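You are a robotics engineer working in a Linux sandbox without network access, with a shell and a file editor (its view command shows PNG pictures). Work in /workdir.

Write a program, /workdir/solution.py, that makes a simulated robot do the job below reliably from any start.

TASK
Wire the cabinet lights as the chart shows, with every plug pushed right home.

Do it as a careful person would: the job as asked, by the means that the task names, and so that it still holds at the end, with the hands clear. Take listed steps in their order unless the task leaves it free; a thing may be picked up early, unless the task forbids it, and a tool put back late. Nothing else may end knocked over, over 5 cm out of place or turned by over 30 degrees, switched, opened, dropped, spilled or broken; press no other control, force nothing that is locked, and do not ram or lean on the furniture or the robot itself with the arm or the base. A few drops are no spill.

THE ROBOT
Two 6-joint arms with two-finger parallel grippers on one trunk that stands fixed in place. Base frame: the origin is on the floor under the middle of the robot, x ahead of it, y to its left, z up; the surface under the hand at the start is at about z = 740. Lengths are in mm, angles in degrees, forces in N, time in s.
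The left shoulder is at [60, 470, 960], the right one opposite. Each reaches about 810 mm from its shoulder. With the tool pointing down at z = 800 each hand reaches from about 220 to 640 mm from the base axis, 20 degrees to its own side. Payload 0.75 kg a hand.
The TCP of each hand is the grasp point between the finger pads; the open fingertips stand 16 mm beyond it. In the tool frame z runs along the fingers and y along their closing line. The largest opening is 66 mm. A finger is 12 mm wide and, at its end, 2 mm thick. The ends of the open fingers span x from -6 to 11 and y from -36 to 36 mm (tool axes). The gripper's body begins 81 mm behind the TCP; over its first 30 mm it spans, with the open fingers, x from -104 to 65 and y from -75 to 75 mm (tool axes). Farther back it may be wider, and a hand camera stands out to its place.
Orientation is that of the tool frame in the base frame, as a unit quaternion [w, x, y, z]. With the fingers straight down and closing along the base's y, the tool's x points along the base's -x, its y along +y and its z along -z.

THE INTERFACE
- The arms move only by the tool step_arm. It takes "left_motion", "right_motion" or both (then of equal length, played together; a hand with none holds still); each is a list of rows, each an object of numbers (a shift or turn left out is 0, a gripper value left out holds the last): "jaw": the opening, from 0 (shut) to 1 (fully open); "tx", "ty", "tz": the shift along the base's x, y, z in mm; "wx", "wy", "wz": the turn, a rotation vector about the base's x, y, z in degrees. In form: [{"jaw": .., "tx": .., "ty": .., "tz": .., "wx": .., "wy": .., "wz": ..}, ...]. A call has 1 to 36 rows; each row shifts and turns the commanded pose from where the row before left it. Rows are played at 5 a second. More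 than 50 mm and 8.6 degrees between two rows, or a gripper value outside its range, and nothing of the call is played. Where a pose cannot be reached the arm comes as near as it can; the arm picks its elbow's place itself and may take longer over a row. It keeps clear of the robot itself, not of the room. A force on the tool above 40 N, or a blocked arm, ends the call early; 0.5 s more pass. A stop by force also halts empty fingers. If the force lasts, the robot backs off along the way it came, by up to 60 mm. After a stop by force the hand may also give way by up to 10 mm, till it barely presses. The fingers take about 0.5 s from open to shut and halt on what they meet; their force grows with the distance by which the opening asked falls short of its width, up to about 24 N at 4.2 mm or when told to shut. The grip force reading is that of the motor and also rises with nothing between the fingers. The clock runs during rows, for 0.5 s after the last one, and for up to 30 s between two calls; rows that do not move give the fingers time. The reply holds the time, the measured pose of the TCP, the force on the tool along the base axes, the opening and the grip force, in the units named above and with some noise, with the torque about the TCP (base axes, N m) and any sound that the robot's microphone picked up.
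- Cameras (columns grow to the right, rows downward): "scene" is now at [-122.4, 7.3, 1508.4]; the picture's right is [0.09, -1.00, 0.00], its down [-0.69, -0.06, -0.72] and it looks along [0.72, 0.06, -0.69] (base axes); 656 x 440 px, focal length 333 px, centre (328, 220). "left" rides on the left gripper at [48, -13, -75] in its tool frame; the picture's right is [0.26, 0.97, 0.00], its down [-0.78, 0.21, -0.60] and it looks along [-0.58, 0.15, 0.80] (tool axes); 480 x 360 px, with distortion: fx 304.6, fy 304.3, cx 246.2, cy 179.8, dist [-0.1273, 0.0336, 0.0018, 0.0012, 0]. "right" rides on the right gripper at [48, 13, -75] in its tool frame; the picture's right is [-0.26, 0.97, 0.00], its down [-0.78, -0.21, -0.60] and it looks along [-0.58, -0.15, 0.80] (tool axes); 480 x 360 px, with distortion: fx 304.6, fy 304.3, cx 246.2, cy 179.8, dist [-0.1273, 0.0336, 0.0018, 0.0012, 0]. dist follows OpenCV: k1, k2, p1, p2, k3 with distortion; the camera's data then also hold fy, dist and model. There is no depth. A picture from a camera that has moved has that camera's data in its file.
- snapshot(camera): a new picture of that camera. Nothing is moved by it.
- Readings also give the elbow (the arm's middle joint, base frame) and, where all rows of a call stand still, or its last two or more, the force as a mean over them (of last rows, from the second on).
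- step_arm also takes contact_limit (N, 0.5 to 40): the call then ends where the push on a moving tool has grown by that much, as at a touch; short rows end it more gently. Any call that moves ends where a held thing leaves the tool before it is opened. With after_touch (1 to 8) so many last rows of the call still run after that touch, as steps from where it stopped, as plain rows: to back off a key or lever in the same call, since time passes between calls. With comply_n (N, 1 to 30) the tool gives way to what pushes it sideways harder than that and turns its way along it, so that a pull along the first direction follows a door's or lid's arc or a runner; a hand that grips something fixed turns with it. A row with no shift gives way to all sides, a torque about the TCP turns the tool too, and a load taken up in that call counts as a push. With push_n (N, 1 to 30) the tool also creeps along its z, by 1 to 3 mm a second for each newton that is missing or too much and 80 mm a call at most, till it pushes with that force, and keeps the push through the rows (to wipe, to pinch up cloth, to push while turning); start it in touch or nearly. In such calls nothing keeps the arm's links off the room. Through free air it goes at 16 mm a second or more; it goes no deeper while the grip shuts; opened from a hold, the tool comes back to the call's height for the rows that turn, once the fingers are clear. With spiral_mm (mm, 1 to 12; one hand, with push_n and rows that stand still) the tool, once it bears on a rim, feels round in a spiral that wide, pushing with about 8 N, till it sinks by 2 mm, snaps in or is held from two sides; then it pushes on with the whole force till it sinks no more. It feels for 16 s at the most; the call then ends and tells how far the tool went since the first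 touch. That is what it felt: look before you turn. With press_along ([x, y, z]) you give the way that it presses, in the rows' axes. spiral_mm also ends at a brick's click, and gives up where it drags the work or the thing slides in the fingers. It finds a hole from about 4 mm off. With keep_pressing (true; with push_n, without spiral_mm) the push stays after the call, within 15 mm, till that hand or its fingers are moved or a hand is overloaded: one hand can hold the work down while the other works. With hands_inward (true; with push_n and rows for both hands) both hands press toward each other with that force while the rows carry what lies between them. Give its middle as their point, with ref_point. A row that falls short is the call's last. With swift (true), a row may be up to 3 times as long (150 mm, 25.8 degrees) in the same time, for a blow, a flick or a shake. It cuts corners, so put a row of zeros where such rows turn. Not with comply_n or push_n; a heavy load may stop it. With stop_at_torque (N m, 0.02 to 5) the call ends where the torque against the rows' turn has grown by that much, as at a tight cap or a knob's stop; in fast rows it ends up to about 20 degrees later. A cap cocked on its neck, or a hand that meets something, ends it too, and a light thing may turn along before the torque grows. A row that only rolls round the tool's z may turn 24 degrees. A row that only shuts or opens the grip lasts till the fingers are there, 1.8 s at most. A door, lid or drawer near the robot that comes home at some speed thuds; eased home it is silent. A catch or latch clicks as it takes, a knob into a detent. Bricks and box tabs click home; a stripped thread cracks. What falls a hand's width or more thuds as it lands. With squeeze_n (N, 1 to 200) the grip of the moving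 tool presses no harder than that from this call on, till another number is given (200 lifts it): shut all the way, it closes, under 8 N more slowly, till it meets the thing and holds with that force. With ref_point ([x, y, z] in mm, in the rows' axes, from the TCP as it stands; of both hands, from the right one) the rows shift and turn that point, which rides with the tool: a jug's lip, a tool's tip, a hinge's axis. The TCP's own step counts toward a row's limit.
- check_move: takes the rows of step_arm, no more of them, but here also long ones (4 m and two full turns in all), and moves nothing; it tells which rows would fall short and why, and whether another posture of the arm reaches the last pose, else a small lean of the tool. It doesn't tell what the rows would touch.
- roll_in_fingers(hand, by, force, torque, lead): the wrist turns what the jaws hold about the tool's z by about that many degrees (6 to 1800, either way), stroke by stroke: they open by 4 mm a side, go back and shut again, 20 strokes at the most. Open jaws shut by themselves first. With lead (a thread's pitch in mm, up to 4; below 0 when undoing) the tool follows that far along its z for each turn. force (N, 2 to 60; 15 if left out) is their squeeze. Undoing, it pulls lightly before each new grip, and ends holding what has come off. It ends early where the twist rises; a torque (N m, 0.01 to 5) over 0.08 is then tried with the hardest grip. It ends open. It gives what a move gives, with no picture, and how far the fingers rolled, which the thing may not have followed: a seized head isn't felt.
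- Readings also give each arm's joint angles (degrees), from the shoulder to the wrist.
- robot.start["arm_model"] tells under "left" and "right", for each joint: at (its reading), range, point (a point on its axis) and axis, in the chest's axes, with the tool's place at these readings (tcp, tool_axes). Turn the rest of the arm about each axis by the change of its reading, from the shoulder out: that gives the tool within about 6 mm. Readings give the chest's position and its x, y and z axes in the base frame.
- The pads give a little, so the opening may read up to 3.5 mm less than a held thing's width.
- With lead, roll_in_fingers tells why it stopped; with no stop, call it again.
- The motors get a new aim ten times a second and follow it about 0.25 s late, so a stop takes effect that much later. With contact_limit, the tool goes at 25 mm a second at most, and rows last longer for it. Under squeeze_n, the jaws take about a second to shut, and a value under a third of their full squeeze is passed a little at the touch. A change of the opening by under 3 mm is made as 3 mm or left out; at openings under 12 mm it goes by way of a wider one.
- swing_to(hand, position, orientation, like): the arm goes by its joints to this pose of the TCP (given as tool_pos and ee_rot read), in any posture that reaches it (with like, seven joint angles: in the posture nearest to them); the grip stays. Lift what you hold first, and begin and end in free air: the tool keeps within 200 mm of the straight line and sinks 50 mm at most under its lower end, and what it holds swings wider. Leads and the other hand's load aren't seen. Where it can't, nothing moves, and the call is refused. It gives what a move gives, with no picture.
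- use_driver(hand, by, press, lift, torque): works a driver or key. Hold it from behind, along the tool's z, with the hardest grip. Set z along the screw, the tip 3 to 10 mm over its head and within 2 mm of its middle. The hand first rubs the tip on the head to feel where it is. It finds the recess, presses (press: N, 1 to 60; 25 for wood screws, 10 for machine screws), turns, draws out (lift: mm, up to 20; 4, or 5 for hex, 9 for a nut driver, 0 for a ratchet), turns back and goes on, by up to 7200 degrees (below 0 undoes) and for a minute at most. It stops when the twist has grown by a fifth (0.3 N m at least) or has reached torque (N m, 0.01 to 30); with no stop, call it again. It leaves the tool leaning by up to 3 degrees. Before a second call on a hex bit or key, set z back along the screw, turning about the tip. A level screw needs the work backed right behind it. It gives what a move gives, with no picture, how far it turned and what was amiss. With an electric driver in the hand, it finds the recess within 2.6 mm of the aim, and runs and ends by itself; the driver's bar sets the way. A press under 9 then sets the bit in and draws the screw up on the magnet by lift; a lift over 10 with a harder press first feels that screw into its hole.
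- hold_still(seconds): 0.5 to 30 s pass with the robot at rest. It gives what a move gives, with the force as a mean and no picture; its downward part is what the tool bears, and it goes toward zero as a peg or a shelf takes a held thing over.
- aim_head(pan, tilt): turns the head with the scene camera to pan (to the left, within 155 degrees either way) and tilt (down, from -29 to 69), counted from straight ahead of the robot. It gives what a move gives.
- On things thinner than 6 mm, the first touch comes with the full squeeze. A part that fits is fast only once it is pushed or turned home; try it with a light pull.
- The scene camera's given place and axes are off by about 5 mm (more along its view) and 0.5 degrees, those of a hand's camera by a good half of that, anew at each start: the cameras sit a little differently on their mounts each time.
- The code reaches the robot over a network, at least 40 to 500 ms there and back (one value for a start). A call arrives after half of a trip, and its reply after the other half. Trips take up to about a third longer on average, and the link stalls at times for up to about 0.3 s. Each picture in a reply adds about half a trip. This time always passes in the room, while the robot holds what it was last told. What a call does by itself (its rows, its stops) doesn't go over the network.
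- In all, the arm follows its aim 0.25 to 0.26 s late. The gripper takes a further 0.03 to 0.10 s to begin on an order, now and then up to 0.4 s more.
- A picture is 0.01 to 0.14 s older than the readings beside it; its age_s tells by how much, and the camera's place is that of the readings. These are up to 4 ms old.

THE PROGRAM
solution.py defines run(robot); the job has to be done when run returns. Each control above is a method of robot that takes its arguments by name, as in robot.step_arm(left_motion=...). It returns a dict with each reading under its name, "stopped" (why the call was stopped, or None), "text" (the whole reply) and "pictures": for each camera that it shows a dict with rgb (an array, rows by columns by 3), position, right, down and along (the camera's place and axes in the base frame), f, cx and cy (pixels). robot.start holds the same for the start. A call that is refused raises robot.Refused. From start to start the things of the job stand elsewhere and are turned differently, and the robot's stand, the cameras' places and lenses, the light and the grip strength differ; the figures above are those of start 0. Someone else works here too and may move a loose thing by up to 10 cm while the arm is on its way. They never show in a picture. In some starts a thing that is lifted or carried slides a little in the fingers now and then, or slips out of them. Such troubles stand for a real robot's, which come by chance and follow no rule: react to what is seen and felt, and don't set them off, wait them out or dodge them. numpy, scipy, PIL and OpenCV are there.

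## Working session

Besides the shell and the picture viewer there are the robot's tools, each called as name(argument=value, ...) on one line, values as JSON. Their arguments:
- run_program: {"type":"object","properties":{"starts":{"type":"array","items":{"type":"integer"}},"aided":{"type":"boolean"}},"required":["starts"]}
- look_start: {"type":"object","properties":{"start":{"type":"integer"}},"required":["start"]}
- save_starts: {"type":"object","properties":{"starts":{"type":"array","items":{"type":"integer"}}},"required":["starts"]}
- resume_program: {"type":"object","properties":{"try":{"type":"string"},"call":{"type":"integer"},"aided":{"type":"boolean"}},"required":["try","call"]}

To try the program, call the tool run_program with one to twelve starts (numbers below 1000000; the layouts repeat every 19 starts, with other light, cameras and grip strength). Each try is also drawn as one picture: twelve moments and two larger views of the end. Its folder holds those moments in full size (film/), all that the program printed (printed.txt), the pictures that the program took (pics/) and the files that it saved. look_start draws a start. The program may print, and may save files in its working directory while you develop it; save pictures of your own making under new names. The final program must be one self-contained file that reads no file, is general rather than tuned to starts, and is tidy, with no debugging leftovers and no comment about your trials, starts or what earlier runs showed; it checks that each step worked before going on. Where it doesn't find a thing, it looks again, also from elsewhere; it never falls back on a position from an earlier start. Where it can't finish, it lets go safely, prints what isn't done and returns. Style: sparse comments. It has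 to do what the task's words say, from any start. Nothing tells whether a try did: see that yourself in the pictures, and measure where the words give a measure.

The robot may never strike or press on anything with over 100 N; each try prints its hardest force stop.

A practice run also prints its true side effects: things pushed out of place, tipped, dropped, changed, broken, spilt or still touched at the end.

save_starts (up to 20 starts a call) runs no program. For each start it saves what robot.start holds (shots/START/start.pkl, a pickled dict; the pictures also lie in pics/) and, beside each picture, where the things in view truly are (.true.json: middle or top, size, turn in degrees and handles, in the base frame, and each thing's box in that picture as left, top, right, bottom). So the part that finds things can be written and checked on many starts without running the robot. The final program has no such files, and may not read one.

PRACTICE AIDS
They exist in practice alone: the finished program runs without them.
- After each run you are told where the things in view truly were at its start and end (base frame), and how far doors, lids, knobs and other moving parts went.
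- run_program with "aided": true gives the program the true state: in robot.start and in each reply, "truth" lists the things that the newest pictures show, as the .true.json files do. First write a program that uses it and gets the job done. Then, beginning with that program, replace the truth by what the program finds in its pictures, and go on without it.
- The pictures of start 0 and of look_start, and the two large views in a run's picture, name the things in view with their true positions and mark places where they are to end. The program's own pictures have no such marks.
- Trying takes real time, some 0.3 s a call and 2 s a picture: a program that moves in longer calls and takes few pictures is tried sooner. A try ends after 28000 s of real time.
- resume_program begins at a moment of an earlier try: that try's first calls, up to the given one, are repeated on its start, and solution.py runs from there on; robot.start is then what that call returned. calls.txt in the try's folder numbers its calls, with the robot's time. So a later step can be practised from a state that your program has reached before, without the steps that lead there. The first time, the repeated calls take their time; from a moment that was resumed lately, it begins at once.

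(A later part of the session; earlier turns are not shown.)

```bash
cd /workdir; head -130 runs/007_start0/trace.txt | cut -c1-230
```

```text
[4 10]     fix right True [14.3 -7.9 -1.9 -2.1 -0.5  2.9]
[7 16]     fix left True [15.9 -4.5 -1.2  2.2  1.4  2.3]
[9 19]     fix left True [-1.3 -0.2 -0.7 -0.2  0.1 -0. ]
[9 19] plugs 0.0 [208.3 240.1   6.5] -1 0.91 79 [1]; [208.1 318.8   6.5] 1 0.85 79 [0];
[9 19] FIND ('black', ['driver OUT', 'switch IN'], None) [208.3 240.1   6.5] -1 switch IN
[11 24]     fit [ 7.6  2.7 -6.5  0.   0.   1.1] 0.64
[14 28]     settle [ 0.1  0.4 -0.4 -0.2  0.2 -0.1]
[15 28]     fit [ 3.7  1.2 -6.8  0.   0.  -0.2] 0.88
[17 32]     settle [ 0.1  0.8 -0.2  0.2 -0.   0. ]
[18 34]    press left 3 [550.6, 309.5, 776.1] [-5.64, 1.4, 5.64] [0.04, 0.34, -0.1]
[20 36]     fit [ 2.9  0.8 -4.5  0.1  0.1 -0.6] 0.68
[20 36] grasp left 4 12.1 scale 0.948 [ 0.2  0.1 10.3] err [2. 2. 1.]
[22 42]     fit [-0.  -0.1 -0.1  0.   0.2 -0.3] 0.73
[22 42]     fit [ 0.1 -0.  -0.3  0.   0.2 -0.4] 0.76
[22 42]     fix left True [-1.9 -0.7 -0.4  0.1 -0.3  0. ]
[22 42]   look True held [ 0.2  0.1 10.4] tip [ -4.9 174.5  66. ] [ 0.4 -2.1  0.1] err [ 0.2 -0.6  1.8]
[26 48]     settle [ 0.1 -0.3 -1.2  0.1  0.2 -0.2]
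[26 48] carry_over done
[28 52]     fix right True [-3.1 -1.5  0.   0.2 -0.1 -0.1]
[30 57]    press right 20 [279.8, 47.2, 776.3] [1.77, -4.56, 16.34] [0.16, -0.08, -0.04]
[30 57] hold_panel done
[31 57]     fit [ 0.1  0.1  0.2 -0.   0.1 -0.1] 0.75
[31 57]     fit [ 0.   0.   0.5  0.   1.4 -0.1] 0.71
[31 57]     fix left True [-0.3  1.2 -0.8 -0.2 -0.3 -0.3]
[31 57]   look True held [ 0.1  0.1 10.2] tip [-11.1 172.6  10.2] [-0.1  0.  -0.6] err [ 0.9 -0.1  0.2]
[33 59]     fit [-0.   0.   0.1 -0.  -0.1  0. ] 0.77
[33 59]     fit [-0.1 -0.   0.1 -0.  -2.2 -0.1] 0.73
[33 59]     fix left True [ 0.2 -1.2 -0.3  0.  -0.1 -0. ]
[33 59]   look True held [ 0.1  0.1 10.2] tip [ -5.9 170.   13.5] [-0.  -0.4 -0.2] err [0.1 0.1 0.3]
[35 61]     fit [-0. -0.  0.  0. -0. -0.] 0.79
[35 61]     fit [-0.1 -0.   0.1  0.  -2.1 -0.2] 0.75
[35 61]     fix left True [ 0.1  0.1 -0.1  0.   0.  -0. ]
[35 61]   look True held [ 0.2  0.1 10.2] tip [ -5.  171.5  12.6] [-0.1 -0.4  0.2] err [-0.  -0.6  0.4]
[37 62]     fit [ 0.  -0.   0.  -0.   0.1 -0.1] 0.77
[37 62]     fit [ 0.   0.  -0.  -0.   0.7 -0.1] 0.75
[37 62]     fix left True [-0.  -0.1  0.2 -0.  -0.1 -0. ]
[37 62]   look True held [ 0.2  0.1 10.2] tip [ -3.7 172.8  10.3] [ 0.2  0.4 -0.1] err [ 0.3 -0.2  0.5]
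[39 64]     fit [ 0.   0.1 -0.1 -0.   0.2  0.1] 0.86
[39 64]     fit [ 0.   0.1  0.  -0.   0.9  0.1] 0.84
[39 64]     fix left True [-0.2 -0.  -0.3  0.   0.1  0. ]
[39 64]   look True held [ 0.1  0.2 10.2] tip [ -1.1 171.5  10.8] [-0.   0.1  0.2] err [ 0.9 -0.6 -0.1]
[41 66]     fit [ 0.  0.  0.  0. -0.  0.] 0.83
[41 66]     fit [ 0.1  0.  -0.1  0.  -0.2  0. ] 0.86
[41 66]     fix left True [ 0.  0. -0.  0.  0.  0.]
[41 66]   look True held [ 0.1  0.2 10.2] tip [ -1.8 172.3  11.1] [-0.1  0.   0.1] err [0.2 0.3 0.1]
[44 71]    press left 7 [296.6, 240.4, 782.1] [-12.83, 4.72, 4.05] [-0.11, -0.19, 0.04]
[45 71]     fit [-0. -0. -0.  0.  0.  0.] 0.91
[45 71]     fit [-0.3 -0.1  0.3 -0.  -2.8 -0.2] 0.86
[45 71]     fix left True [ 0.2 -0.1  0.2  0.  -0.  -0. ]
[45 71]   look True held [ 0.1  0.2 10.2] tip [  0.8 172.6  11.9] [ 0.4  0.4 -0.2] err [ 0.8 -0.3  0.1]
[46 84]    press left 10 [299.2, 249.5, 777.0] [-14.03, 0.07, 0.42] [-0.28, 0.05, -0.14] the left tool went since the first touch: [2.2, 9.0, -5.0]
[47 84]     fit [-1.1  0.6  0.2 -0.   0.2 -0.2] 0.24
[47 84]     fit [-2.   0.1  2.   0.2  7.3 -0.3] 0.48
[47 84]     fix left True [-0.2 -0.3 -0.1 -0.  -0.  -0. ]
[47 84]   look True held [2.2 0.2 8.6] tip [  0.  180.4   1.7] [ 1.   9.8 -1.8] err [ 0.5  0.4 -0.6]
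[47 84] enter TROUBLE the pin does not find the hole
[47 84] connect TROUBLE the pin does not find the hole
[49 87] release done
[52 95] recover done
[54 99]     fix left True [0.1 1.2 0.5 0.  0.  0.4]
[54 99] plugs 0.0 [210.1 175.1   6.5] -1 0.90 65 []; [ 97.5 264.6   6.5] 0 0.71 21 [];
[54 99] FIND ('black', ['driver OUT', 'switch IN'], None) [210.1 175.1   6.5] -1 switch IN
[56 104]     fit [ 5.1  2.3 -6.6  0.   0.   0.8] 0.62
[59 109]     settle [-0.5  1.  -1.3 -0.1  0.1  0.3]
[60 109]     fit [ 3.3  1.2 -6.8  0.   0.   0.1] 0.92
[61 111]     settle [-1.3  0.6  0.9 -0.1 -0.2 -0.3]
[62 113]    press left 3 [548.2, 243.9, 775.7] [-0.31, 0.8, 6.79] [-0.09, 0.28, -0.02]
[64 115]     fit [ 2.1  0.8 -4.1  0.   0.  -0.1] 0.85
[64 115] grasp left 4 12.1 scale 0.953 [-2.9  0.2 10.7] err [0.5 1.4 1. ]
[66 120]     fit [ 0.   0.  -0.2  0.   0.2 -0.2] 0.70
[66 120]     fit [ 0.4  0.1 -1.   0.  -2.1 -0.5] 0.72
[66 120]     fix left True [-0.5 -0.5 -1.2 -0.   0.2 -0.1]
[66 120]   look True held [-2.9  0.2 10.9] tip [ -6.9 170.3  65.7] [-0.1 -1.5 -0.6] err [ 0.1 -0.3  0.8]
[68 124]     settle [-1.2  0.5 -1.2  0.4  0.3 -0. ]
[68 124] carry_over done
[70 128]     fix right True [-1.1 -0.2  0.2 -0.  -0.2  0.1]
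[72 134]    press right 20 [280.9, 50.5, 776.1] [2.06, -3.74, 15.85] [-0.14, 0.26, 0.15]
[72 134] hold_panel done
[73 134]     fit [ 0.1 -0.  -0.1 -0.   0.2 -0.2] 0.55
[73 134]     fit [ 0.4  0.1 -0.9  0.   4.8  0.1] 0.60
[73 134]     fix left True [-0.1 -0.1 -0.3  0.2 -0.2 -0.2]
[73 134]   look True held [-3.   0.2 11. ] tip [-12.2 172.1  10.1] [ 0.5  0.4 -0.5] err [ 0.8 -0.7  0.3]
[75 135]     fit [ 0.1 -0.   0.2  0.  -0.1 -0.1] 0.57
[75 135]     fit [-0.1 -0.1  1.1  0.  -0.6 -0.3] 0.57
[75 135]     fix left True [ 0.3 -0.3 -0.9  0.  -0.  -0. ]
[75 135]   look True held [-3.1  0.2 10.9] tip [ -4.9 172.   12.6] [-0.  -0.2 -0. ] err [ 0.1 -1.  -0.5]
[77 140]    press left 7 [294.3, 238.8, 780.7] [-11.96, 3.99, 5.12] [-0.19, -0.09, 0.11]
[78 140]     fit [-0.1  0.1 -0.2 -0.   0.3 -0.1] 0.54
[78 140]     fit [ 0.   0.1 -0.4 -0.   1.3 -0. ] 0.57
[78 140]     fix left True [ 0.1 -0.1 -0.1 -0.  -0.   0.1]
[78 140]   look True held [-3.   0.3 11.1] tip [  1.  171.    8.8] [0.2 1.  0.1] err [ 1.  -0.1 -0.6]
[79 154]    press left 10 [300.9, 234.3, 791.2] [-13.9, 1.66, 2.6] [0.22, 0.39, 0.29] the left tool went since the first touch: [7.3, -3.6, 11.1]
[80 154]     fit [-1.1  0.3 -0.5  0.  -0.1  0.3] 0.35
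[80 154]     fit [-0.7  0.5 -1.9  0.1 -8.1 -0.3] 0.66
[80 154]     fix left True [-0.1  0.2  0.4  0.1 -0.1  0.1]
[80 154]   look True held [-2.5  0.7 13. ] tip [  6.9 169.2  23.5] [ 4.9 -5.8  1.1] err [ 1.1 -1.3  0.1]
[80 154] enter done
[81 157]    press left 14 [301.5, 235.1, 791.6] [-20.01, 8.56, 2.85] [-0.05, 0.12, 0.24]
[82 161]    press left 19 [301.9, 235.4, 791.7] [-26.3, 6.98, 3.91] [-0.02, -0.06, 0.19]
[83 164]    press left 23 [302.3, 235.2, 791.6] [-30.33, 7.93, 4.94] [-0.05, -0.13, 0.25]
[84 168]    press left 26 [302.5, 235.3, 791.5] [-33.91, 8.13, 5.82] [-0.04, -0.03, 0.25]
[85 171]    press left 27 [302.7, 235.4, 791.5] [-34.89, 7.57, 6.27] [-0.06, -0.06, 0.28]
[85 171] push_home TROUBLE the plug does not go home
[85 171] connect TROUBLE the plug does not go home
[87 174] release done
[90 182] recover done
[92 187]     fix left True [ 0.8 -0.1 -0.2 -0.1  0.3  0.2]
[92 187] plugs 0.0 [ 98.1 261.9   6.5] -14 0.69 30 [];
[92 187] FIND ('black', ['driver OUT', 'switch IN'], None) [ 98.1 261.9   6.5] -14 driver OUT
[94 191]     fit [ 0.6 -3.5 -0.3  0.   0.   5.1] 0.32
[94 191] grasp TROUBLE the plug is not where it was
[94 191] connect TROUBLE the plug is not where it was
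[96 194] recover done
[98 198]     fix left True [-0.2  0.7  0.1 -0.2 -0.  -0. ]
[98 198] plugs 0.0 [120.3  83.2   6.5] -22 0.84 14 []; [ 97.3 258.8   6.5] -8 0.76 22 [];
[98 198] FIND ('black', ['driver OUT', 'switch IN'], None) [ 97.3 258.8   6.5] -8 driver OUT
[100 202]     fit [ 1.3  1.5 -0.6  0.   0.   1.1] 0.57
[101 204]     settle [-0.2 -0.1 -0.8 -0.   0.2  0.1]
[102 204]     fit [ 1.2  0.6  0.   0.   0.  -1.5] 0.55
[104 207]     settle [-0.3 -1.2 -0.8  0.1 -0.2  0.1]
[105 209]    press left 3 [438.2, 327.6, 775.9] [-4.78, 2.35, 6.11] [-0.06, 0.2, -0.05]
[107 211]     fit [-2.   1.3  3.6  0.   0.  -0.1] 0.16
[107 211] grasp TROUBLE no plug shows between the fingers
[107 211] connect TROUBLE no plug shows between the fingers
[109 215] release done
[111 218] recover done
[113 222]     fix left True [ 0.3  0.1 -1.5 -0.1  0.1 -0. ]
[113 222] plugs 0.0 [120.2  83.2   6.5] -22 0.79 15 []; [ 97.2 255.5   6.5] -14 0.75 22 [];
[113 222] FIND ('black', ['driver OUT', 'switch IN'], None) [ 97.2 255.5   6.5] -14 driver OUT
[115 226]     fit [0.7 0.9 0.1 0.  0.  1.1] 0.57
```

View /workdir/runs/007_start0/film.png

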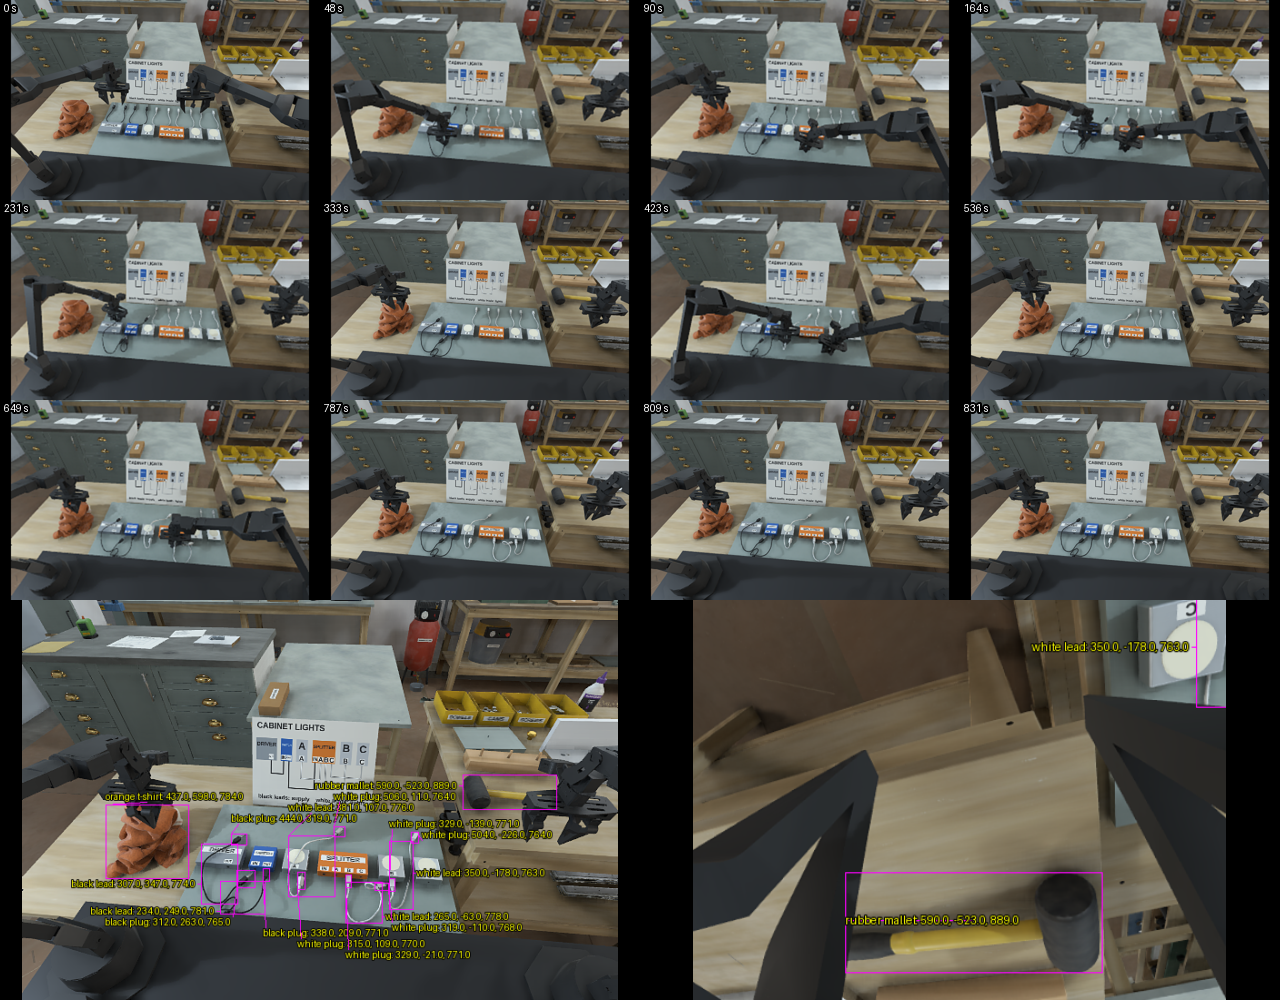

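```bash
cd /workdir; ls; wc -l src/*.py devhook.py; cat src/a_geometry.py src/b_vision.py
```

```text
an1.py
build.sh
core.py
dev.py
devhook.py
draw.py
exp1.py
exp2.py
exp3.py
finger.pkl
fit2.py
fitfinger.py
fitmodel.py
k1.py
k2.py
k3.py
k4.py
k5.py
k6.py
logwrap.py
mont.py
pics
plot.py
replay.py
runs
shots
solution.py
src
start0
startviews.pkl
t1.py
v
views4.pkl
z1.py
z2.py
z3.py
z4.py
z5.py
z6.py
z7.py
   84 src/a_geometry.py
  322 src/b_vision.py
  204 src/c_arm.py
  151 src/d_find.py
  320 src/e_task.py
   64 devhook.py
 1145 total
"""Wire the cabinet lights: carry each plug over the boxes and push it home in its socket.

All planning is done in the panel frame: x points into the sockets from the boxes' front faces,
y runs along the row of boxes to the left, z is up from the panel. Lengths in mm, angles in degrees.
"""
from collections import namedtuple

import cv2
import numpy as np
from scipy.spatial.transform import Rotation

# name: middle, width, colour
BOXES = {
    "driver": (280, 130, (135, 150, 170)),
    "switch": (155, 70, (30, 80, 190)),
    "lamp A": (60, 70, (170, 175, 185)),
    "splitter": (-75, 140, (215, 120, 45)),
    "lamp B": (-210, 70, (170, 175, 185)),
    "lamp C": (-310, 70, (170, 175, 185)),
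}
SOCKETS = {
    "driver OUT": 250, "switch IN": 172, "switch OUT": 138, "splitter IN": -24,
    "lamp A": 60, "splitter A": -58, "splitter B": -92, "lamp B": -210, "splitter C": -126, "lamp C": -310,
}
CHART = [
    ("black", "driver OUT", "switch IN"),
    ("black", "switch OUT", "splitter IN"),
    ("white", "lamp A", "splitter A"),
    ("white", "splitter B", "lamp B"),
    ("white", "splitter C", "lamp C"),
]
SOCKET_KIND = {name: kind for kind, *names in CHART for name in names}
BOX_DEPTH, BOX_HEIGHT, SOCKET_Z = 71.7, 24.6, 12.0
PANEL_X, PANEL_Y, PANEL_Z, TABLE_Z = (-135, 260), (-372, 352), 758.0, -18.0
PINS = {"black": (3.175, 30.0), "white": (1.75, 14.0)}
BODY_LENGTH, BODY_WIDTH, BOOT_LENGTH, CABLE_LENGTH = 26.0, 13.0, 10.0, 300.0
X, Y, Z = np.eye(3)


class Trouble(Exception):
    """A step that could not be done."""


def unit(v):
    return v / np.maximum(np.linalg.norm(v, axis=-1, keepdims=True), 1e-9)


def turn(vector):
    return Rotation.from_rotvec(vector, degrees=True).as_matrix()


def pose(position=(0, 0, 0), rotation=np.eye(3)):
    matrix = np.eye(4)
    matrix[:3, :3], matrix[:3, 3] = rotation, position
    return matrix


def inverse(matrix):
    return pose(-matrix[:3, :3].T @ matrix[:3, 3], matrix[:3, :3].T)


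def carry(matrix, points):
    return np.asarray(points, float) @ matrix[:3, :3].T + matrix[:3, 3]


def nudged(matrix, step):
    """The pose shifted by step[:3] and turned about its own origin by step[3:], both in the outer axes."""
    return pose(matrix[:3, 3] + step[:3], turn(step[3:]) @ matrix[:3, :3])


def offset(start, end):
    twist = Rotation.from_matrix(end[:3, :3] @ start[:3, :3].T).as_rotvec(degrees=True)
    return np.r_[end[:3, 3] - start[:3, 3], twist]


def hand_pose(position, pitch=0.0, yaw=0.0):
    """Fingers down, then leaning forward by pitch, then turned by yaw."""
    return pose(position, turn(yaw * Z) @ turn(-pitch * Y) @ np.diag([-1.0, 1.0, -1.0]))


def heading(matrix):
    return np.degrees(np.arctan2(matrix[1, 0], matrix[0, 0]))


class View:
    """A picture with its lens, the camera's pose and a mask of what the fingers hide."""

    def __init__(self, picture):
        self.rgb = picture["rgb"].astype(np.float32)
        self.focal = np.array([picture["f"], picture.get("fy", picture["f"])])
        self.centre = np.array([picture["cx"], picture["cy"]])
        self.dist = np.array(picture.get("dist", np.zeros(5)), float)
        axes = np.column_stack([picture["right"], picture["down"], picture["along"]])
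        self.camera = pose(picture["position"], Rotation.from_matrix(axes).as_matrix())
        self.clear = np.ones(self.rgb.shape[:2], np.float32)

    def pixels(self, points):
        """Pixels of points in the camera's frame; those far outside the lens's field are sent off the picture."""
        flat = points[..., :2] / np.maximum(points[..., 2:], 1e-3)
        x, y = flat[..., 0], flat[..., 1]
        r2 = np.minimum(x * x + y * y, 2.0)
        k1, k2, p1, p2, _ = self.dist
        gain = 1 + k1 * r2 + k2 * r2 * r2
        near = r2 < 2.0
        bent = np.stack([x * gain + near * (2 * p1 * x * y + p2 * (r2 + 2 * x * x)),
                         y * gain + near * (p1 * (r2 + 2 * y * y) + 2 * p2 * x * y)], -1)
        return np.clip(bent * self.focal + self.centre, -8000, 8000)

    def project(self, points):
        return self.pixels(carry(inverse(self.camera), points))

    def shows(self, pixels):
        return sample(self.clear, pixels) > 0.99

    def flatten(self, xs, ys, z):
        """The level plane at height z as a picture, rows along xs, with the mask of where it is seen."""
        grid = np.stack(np.meshgrid(xs, ys, [z], indexing="ij"), -1)[:, :, 0]
        pixels = self.project(grid)
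        return sample(self.rgb, pixels), self.shows(pixels)


def sample(image, pixels):
    count = pixels[..., 0].size
    flat = np.zeros((-(-count // 512) * 512 + 512, 2), np.float32)
    flat[:count] = pixels.reshape(-1, 2)
    values = cv2.remap(image, flat.reshape(-1, 512, 2), None, cv2.INTER_LINEAR)
    return values.reshape(len(flat), -1)[:count].reshape(pixels.shape[:-1] + image.shape[2:])


# Points on an object's edges. tint is the direction of the colour step going inward (zero: any step).
Edges = namedtuple("Edges", "point tangent inward tint weight")
BRIGHT, DARK, ANY = np.full(3, 0.577), np.full(3, -0.577), np.zeros(3)


def edges(points, tangents, inwards, tint, weight=1.0):
    points = np.asarray(points, float)
    spread = [np.broadcast_to(np.asarray(part, float), points.shape) for part in (tangents, inwards, tint)]
    return Edges(points, *spread, np.full(len(points), weight))


def joined(groups):
    return Edges(*[np.concatenate(parts) for parts in zip(*groups)])


def subset(outline, keep):
    return Edges(*[part[keep] for part in outline])


def line_edges(start, end, inward, tint, weight=1.0, spacing=3.0):
    start, end = np.array(start, float), np.array(end, float)
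    length = np.linalg.norm(end - start)
    steps = np.linspace(2.0, length - 2.0, max(2, int(length / spacing)))[:, None] / length
    return edges(start + steps * (end - start), unit(end - start), inward, tint, weight)


def ring_edges(middle, radius, first, second, count, tint, weight=1.0):
    angles = np.linspace(0, 2 * np.pi, count, endpoint=False)[:, None]
    outward = np.cos(angles) * first + np.sin(angles) * second
    return edges(middle + radius * outward, np.cross(np.cross(first, second), outward), -outward, tint, weight)


def edge_normals(view, outline, placed):
    """Pixels and inward normals of edge points, for an object at the pose `placed` in the camera's frame."""
    pixels = view.pixels(carry(placed, outline.point))
    along = unit(view.pixels(carry(placed, outline.point + 0.05 * outline.tangent)) - pixels)
    inward = view.pixels(carry(placed, outline.point + 0.05 * outline.inward)) - pixels
    normals = np.column_stack([-along[:, 1], along[:, 0]])
    return pixels, normals * np.sign((normals * inward).sum(1))[:, None]


def edge_steps(view, outline, pixels, normals, span):
    """The colour step at each offset along each normal."""
    offsets = np.arange(-span - 1, span + 1.01, 0.5)
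    across = np.column_stack([-normals[:, 1], normals[:, 0]])[:, None]
    line = pixels[:, None] + offsets[None, :, None] * normals[:, None]
    profile = sum(sample(view.rgb, line + side * across) for side in (-1, 0, 1)) / 3
    step = profile[:, 4:] - profile[:, :-4]
    steps = np.where(outline.tint.any(1)[:, None], (step * outline.tint[:, None]).sum(2), np.linalg.norm(step, axis=2))
    seen = view.shows(line)
    return offsets[2:-2], np.where(seen[:, 4:] & seen[:, :-4], steps, 0.0)


def find_edges(view, outline, pixels, normals, span):
    offsets, steps = edge_steps(view, outline, pixels, normals, span + 0.5)
    best = np.argmax(np.sqrt(np.maximum(steps, 0)) * (1 - 0.3 * (offsets / span) ** 2), axis=1)
    best = np.clip(best, 1, len(offsets) - 2)
    rows = np.arange(len(best))
    before, peak, after = (steps[rows, best + k] for k in (-1, 0, 1))
    bend = np.minimum(before - 2 * peak + after, -1e-6)
    found = offsets[best] + 0.5 * np.clip(0.5 * (before - after) / bend, -2, 2)
    return found, np.where((before > 0) & (after > 0), np.clip((peak - 6) / 20, 0, 1), 0.0)


def best_shift(view, outline, pixels, normals, reach):
    """The shift of the whole outline in the picture that meets the most edges, and how well it does."""
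    offsets, steps = edge_steps(view, outline, pixels, normals, 1.5 * reach)
    steps = np.sqrt(np.clip(steps, 0, 80)) * outline.weight[:, None]
    axis = np.arange(-reach, reach + 0.1)
    shifts = np.stack(np.meshgrid(axis, axis), -1).reshape(-1, 2)
    index = np.rint((normals @ shifts.T - offsets[0]) * 2).astype(int)
    score = np.take_along_axis(steps, np.clip(index, 0, len(offsets) - 1), 1).sum(0)
    score *= 1 - 0.1 * (shifts ** 2).sum(1) / reach ** 2
    return shifts[score.argmax()], score.max()


Fit = namedtuple("Fit", "values covariance support share")


def fit_outline(view, outline_at, place, prior, reach=0, start=None, spans=(4, 3, 2, 2)):
    """Fit the parameters of place(), an object's pose in the camera's frame, to the edges in the picture."""
    information = np.linalg.inv(prior)
    values = np.zeros(len(prior)) if start is None else np.array(start, float)
    for number, span in enumerate(spans):
        outline = outline_at(place(values))
        pixels, normals = edge_normals(view, outline, place(values))
        if reach and number == 0 and len(pixels):
            pixels = pixels + best_shift(view, outline, pixels, normals, reach)[0]
        seen = view.shows(pixels + 2 * normals) & view.shows(pixels - 2 * normals)
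        if seen.sum() < 6:
            return Fit(values, prior, 0.0, 0.0)
        outline, pixels, normals = subset(outline, seen), pixels[seen], normals[seen]
        found, strength = find_edges(view, outline, pixels, normals, span)
        goal = (pixels * normals).sum(1) + found

        def misses(trial):
            return (view.pixels(carry(place(trial), outline.point)) * normals).sum(1) - goal

        for scale in (np.inf if reach and number == 0 else span, span / 2, span / 4):
            miss = misses(values)
            slope = np.column_stack([(misses(values + step) - miss) / 0.01 for step in 0.01 * np.eye(len(values))])
            weight = strength * outline.weight / (1 + (miss / scale) ** 2)
            total = information + slope.T @ (slope * weight[:, None])
            values = values - np.linalg.solve(total, slope.T @ (weight * miss) + information @ values)
    support = (strength * outline.weight)[np.abs(misses(values)) < 1.0].sum()
    return Fit(values, np.linalg.inv(total), support, support / outline.weight.sum())


def label_edges(near, far, middle, half):
    z, left, right = BOX_HEIGHT + 0.5, middle + half, middle - half
    return [line_edges((near, right, z), (near, left, z), X, BRIGHT),
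            line_edges((far, right, z), (far, left, z), -X, BRIGHT),
            line_edges((near, right, z), (far, right, z), Y, BRIGHT),
            line_edges((near, left, z), (far, left, z), -Y, BRIGHT)]


def panel_faces():
    """The printed and moulded edges of the boxes, each group with the direction from which it can be seen."""
    groups = []
    for name, (middle, width, _) in BOXES.items():
        left, right, back, top = middle + width / 2, middle - width / 2, BOX_DEPTH - 0.7, BOX_HEIGHT - 0.7
        if name.startswith("lamp"):
            groups.append((ring_edges(np.array([44.6, middle, 25.7]), 24.8, X, Y, 40, BRIGHT), Z))
        else:
            groups += [(side, Z) for side in label_edges(37.1, 55.5, middle, width / 2 - 7)]
        groups += [(line_edges((back, right, top), (back, left, top), -X, ANY, 0.4, 5), -X),
                   (line_edges((0, left - 0.7, top), (back, left - 0.7, top), -Y, ANY, 0.4, 5), -Y),
                   (line_edges((0, right + 0.7, top), (back, right + 0.7, top), Y, ANY, 0.4, 5), Y),
                   (line_edges((0.7, right, 0.7), (0.7, left, 0.7), Z, ANY, 0.25, 5), -X)]
    for name, y in SOCKETS.items():
        groups += [(side, Z) for side in label_edges(3.85, 17.2, y, 12.15)]
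        groups.append((ring_edges(np.array([0, y, SOCKET_Z]), PINS[SOCKET_KIND[name]][0] + 0.27, Y, Z, 12, DARK), -X))
    return joined([group for group, _ in groups]), np.concatenate([[face] * len(group.point) for group, face in groups])


PANEL_EDGES, PANEL_FACING = panel_faces()


def panel_outline(placed):
    to_camera = unit(inverse(placed)[:3, 3] - PANEL_EDGES.point)
    least = np.where(PANEL_FACING[:, 1] == 0, 0.3, 0.05)
    return subset(PANEL_EDGES, (to_camera * PANEL_FACING).sum(1) > least)


def row_template(xs, ys):
    """The tops of the boxes as seen from above."""
    x, y = np.meshgrid(xs, ys, indexing="ij")
    image = np.full(x.shape + (3,), (130, 150, 150), np.float32)
    row = (x > 0) & (x < BOX_DEPTH)
    image[row & (abs(y) < 345)] = (80, 85, 85)
    for name, (middle, width, colour) in BOXES.items():
        image[row & (abs(y - middle) < width / 2)] = colour
        if name.startswith("lamp"):
            image[np.hypot(x - 44.6, y - middle) < 24.8] = (235, 235, 220)
        else:
            image[(abs(x - 46.3) < 9.2) & (abs(y - middle) < width / 2 - 7)] = 200
    for middle in SOCKETS.values():
        image[(abs(x - 10.5) < 6.7) & (abs(y - middle) < 12.2)] = 200
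    return image


def detail(image, seen):
    seen = seen.astype(np.float32)
    mean = cv2.GaussianBlur(image * seen[..., None], (0, 0), 5) / (cv2.GaussianBlur(seen, (0, 0), 5)[..., None] + 1e-6)
    return (image - mean) * seen[..., None]


def match_row(view, reach, yaws):
    """Search the row of boxes near where the view's pose puts it; gives the camera's pose and the likeness."""
    xs, ys = np.arange(-20.0, 92, 2), np.arange(-380.0, 380, 2)
    template = row_template(xs, ys)
    template = detail(template, np.ones(template.shape[:2]))
    wide_x, wide_y = np.arange(-20.0 - reach, 92 + reach, 2), np.arange(-380.0 - reach, 380 + reach, 2)
    given, best = view.camera, (None, -1.0)
    for yaw in yaws:
        view.camera = pose(given[:3, 3], turn(yaw * Z) @ given[:3, :3])
        image, seen = view.flatten(wide_x, wide_y, BOX_HEIGHT)
        image = detail(image, seen)
        energy = cv2.matchTemplate((image ** 2).sum(2), np.ones(template.shape[:2], np.float32), cv2.TM_CCORR)
        likeness = cv2.matchTemplate(image, template, cv2.TM_CCORR) / np.sqrt((energy + 1e6) * (template ** 2).sum())
        i, j = np.unravel_index(likeness.argmax(), likeness.shape)
        if likeness[i, j] > best[1]:
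            best = (pose((reach - 2 * i, reach - 2 * j, 0)) @ view.camera, likeness[i, j])
    view.camera = given
    return best


def finger_outline(opening):
    groups = []
    for side in (1, -1):
        flip = np.array([1, side, 1])
        heel, toe = np.array([7.9, opening / 2, 16.2]) * flip, np.array([-1.8, opening / 2, 16.2]) * flip
        back = heel + 2.05 * side * Y
        groups += [line_edges(back, back + np.array([6.0, 13.1, -30]) * flip, -X, DARK),
                   line_edges(toe, toe + np.array([-12.5, 3.5, -35]) * flip, side * Y, DARK),
                   line_edges(heel, toe, side * Y, DARK, spacing=1.8)]
    return joined(groups)


FINGER_PARTS = [
    [(7.9, 0, 16.2), (7.9, 2.1, 16.2), (-1.8, 0, 16.2), (18, 24, -33), (18, 4.5, -33), (-28, 7.3, -57), (-28, 40, -57)],
    [(x, y, z) for x, z in ((19, -31), (12, -26), (24, -45), (-28, -57), (-10, -30)) for y in (12, 75)],
]


def fill_hull(view, mask, points, value):
    """Paint the outline of a convex solid, given by its corners in the camera's frame."""
    pairs = np.triu_indices(len(points), 1)
    steps = np.linspace(0, 1, 5)[:, None, None]
    dense = points[pairs[0]] * steps + points[pairs[1]] * (1 - steps)
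    hull = cv2.convexHull(np.rint(view.pixels(dense.reshape(-1, 3)) * 8).astype(np.int32))
    cv2.fillConvexPoly(mask, hull, value, cv2.LINE_8, 3)


def hide_fingers(view, mount, opening):
    for side in (1, -1):
        for part in FINGER_PARTS:
            corners = (np.array(part, float) + opening / 2 * Y) * [1, side, 1]
            fill_hull(view, view.clear, carry(inverse(mount), corners), 0.0)
    view.clear = cv2.erode(view.clear, np.ones((3, 3), np.uint8))


def plug_parts(kind):
    """Body, boot and pin as clouds of corners; x runs along the pin from the middle of the body."""
    radius, length = PINS[kind]
    front = BODY_LENGTH / 2

    def rings(*sections):
        angles = np.linspace(0, 2 * np.pi, 16, endpoint=False)
        return np.array([(x, r * np.cos(a), r * np.sin(a)) for x, r in sections for a in angles])

    signs = np.array([(a, b, c) for a in (1, -1) for b in (1, -1) for c in (1, -1)])
    core = np.array([front, BODY_WIDTH / 2, BODY_WIDTH / 2]) - 1.3
    rounding = 1.3 * unit(np.array([X, Y, Z, X + Y, Y + Z, X + Z]))
    body = (signs[:, None] * (core + rounding)).reshape(-1, 3)
    boot = rings((-front, 4.6), (-front - BOOT_LENGTH, 3.0))
    pin = rings((front, radius), (front + length - 0.4 * radius, radius), (front + length, 0.6 * radius))
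    return body, boot, pin


PLUG_PARTS = {kind: plug_parts(kind) for kind in PINS}
PLUG_TINT = {"black": DARK, "white": unit(np.array([1.0, 0.2, 0.4]))}


def plug_outline(kind, placed, pin_weight=0.5):
    """The plug's silhouette as seen from the camera."""
    parts = PLUG_PARTS[kind]
    flats = [(seen[:, :2] / seen[:, 2:] * 300).astype(np.float32) for seen in (carry(placed, part) for part in parts)]
    orders = [cv2.convexHull(flat, returnPoints=False)[:, 0] for flat in flats]
    groups = []
    for number, (part, flat, order) in enumerate(zip(parts, flats, orders)):
        loop = np.r_[order, order[0]]
        lengths = np.r_[0, np.cumsum(np.linalg.norm(np.diff(flat[loop], axis=0), axis=1))]
        marks = np.linspace(0, lengths[-1], (64, 20, 36)[number], endpoint=False)
        side = np.searchsorted(lengths, marks, "right") - 1
        share = ((marks - lengths[side]) / np.diff(lengths)[side])[:, None]
        first, second = loop[side], loop[side + 1]
        points = part[first] + share * (part[second] - part[first])
        spots = flat[first] + share * (flat[second] - flat[first])
        keep = np.ones(len(points), bool) if number != 1 else points[:, 0] > part[:, 0].min() + 1
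        for other in set(range(3)) - {number}:
            hull = flats[other][orders[other]]
            keep &= [cv2.pointPolygonTest(hull, (float(u), float(v)), True) < -0.7 for u, v in spots]
        tint, weight = (ANY, pin_weight) if number == 2 else (PLUG_TINT[kind], 1.0)
        tangents = unit(part[second] - part[first])
        groups.append(subset(edges(points, tangents, unit(part.mean(0) - points), tint, weight), keep))
    return joined(groups)


def hide_plug(view, kind, placed):
    mask = np.ones_like(view.clear)
    for part in PLUG_PARTS[kind]:
        corners = np.rint(view.pixels(carry(placed, part)) * 8).astype(np.int32)
        cv2.fillConvexPoly(mask, cv2.convexHull(corners), 0.0, cv2.LINE_8, 3)
    view.clear = view.clear * cv2.erode(mask, np.ones((3, 3), np.uint8))
```

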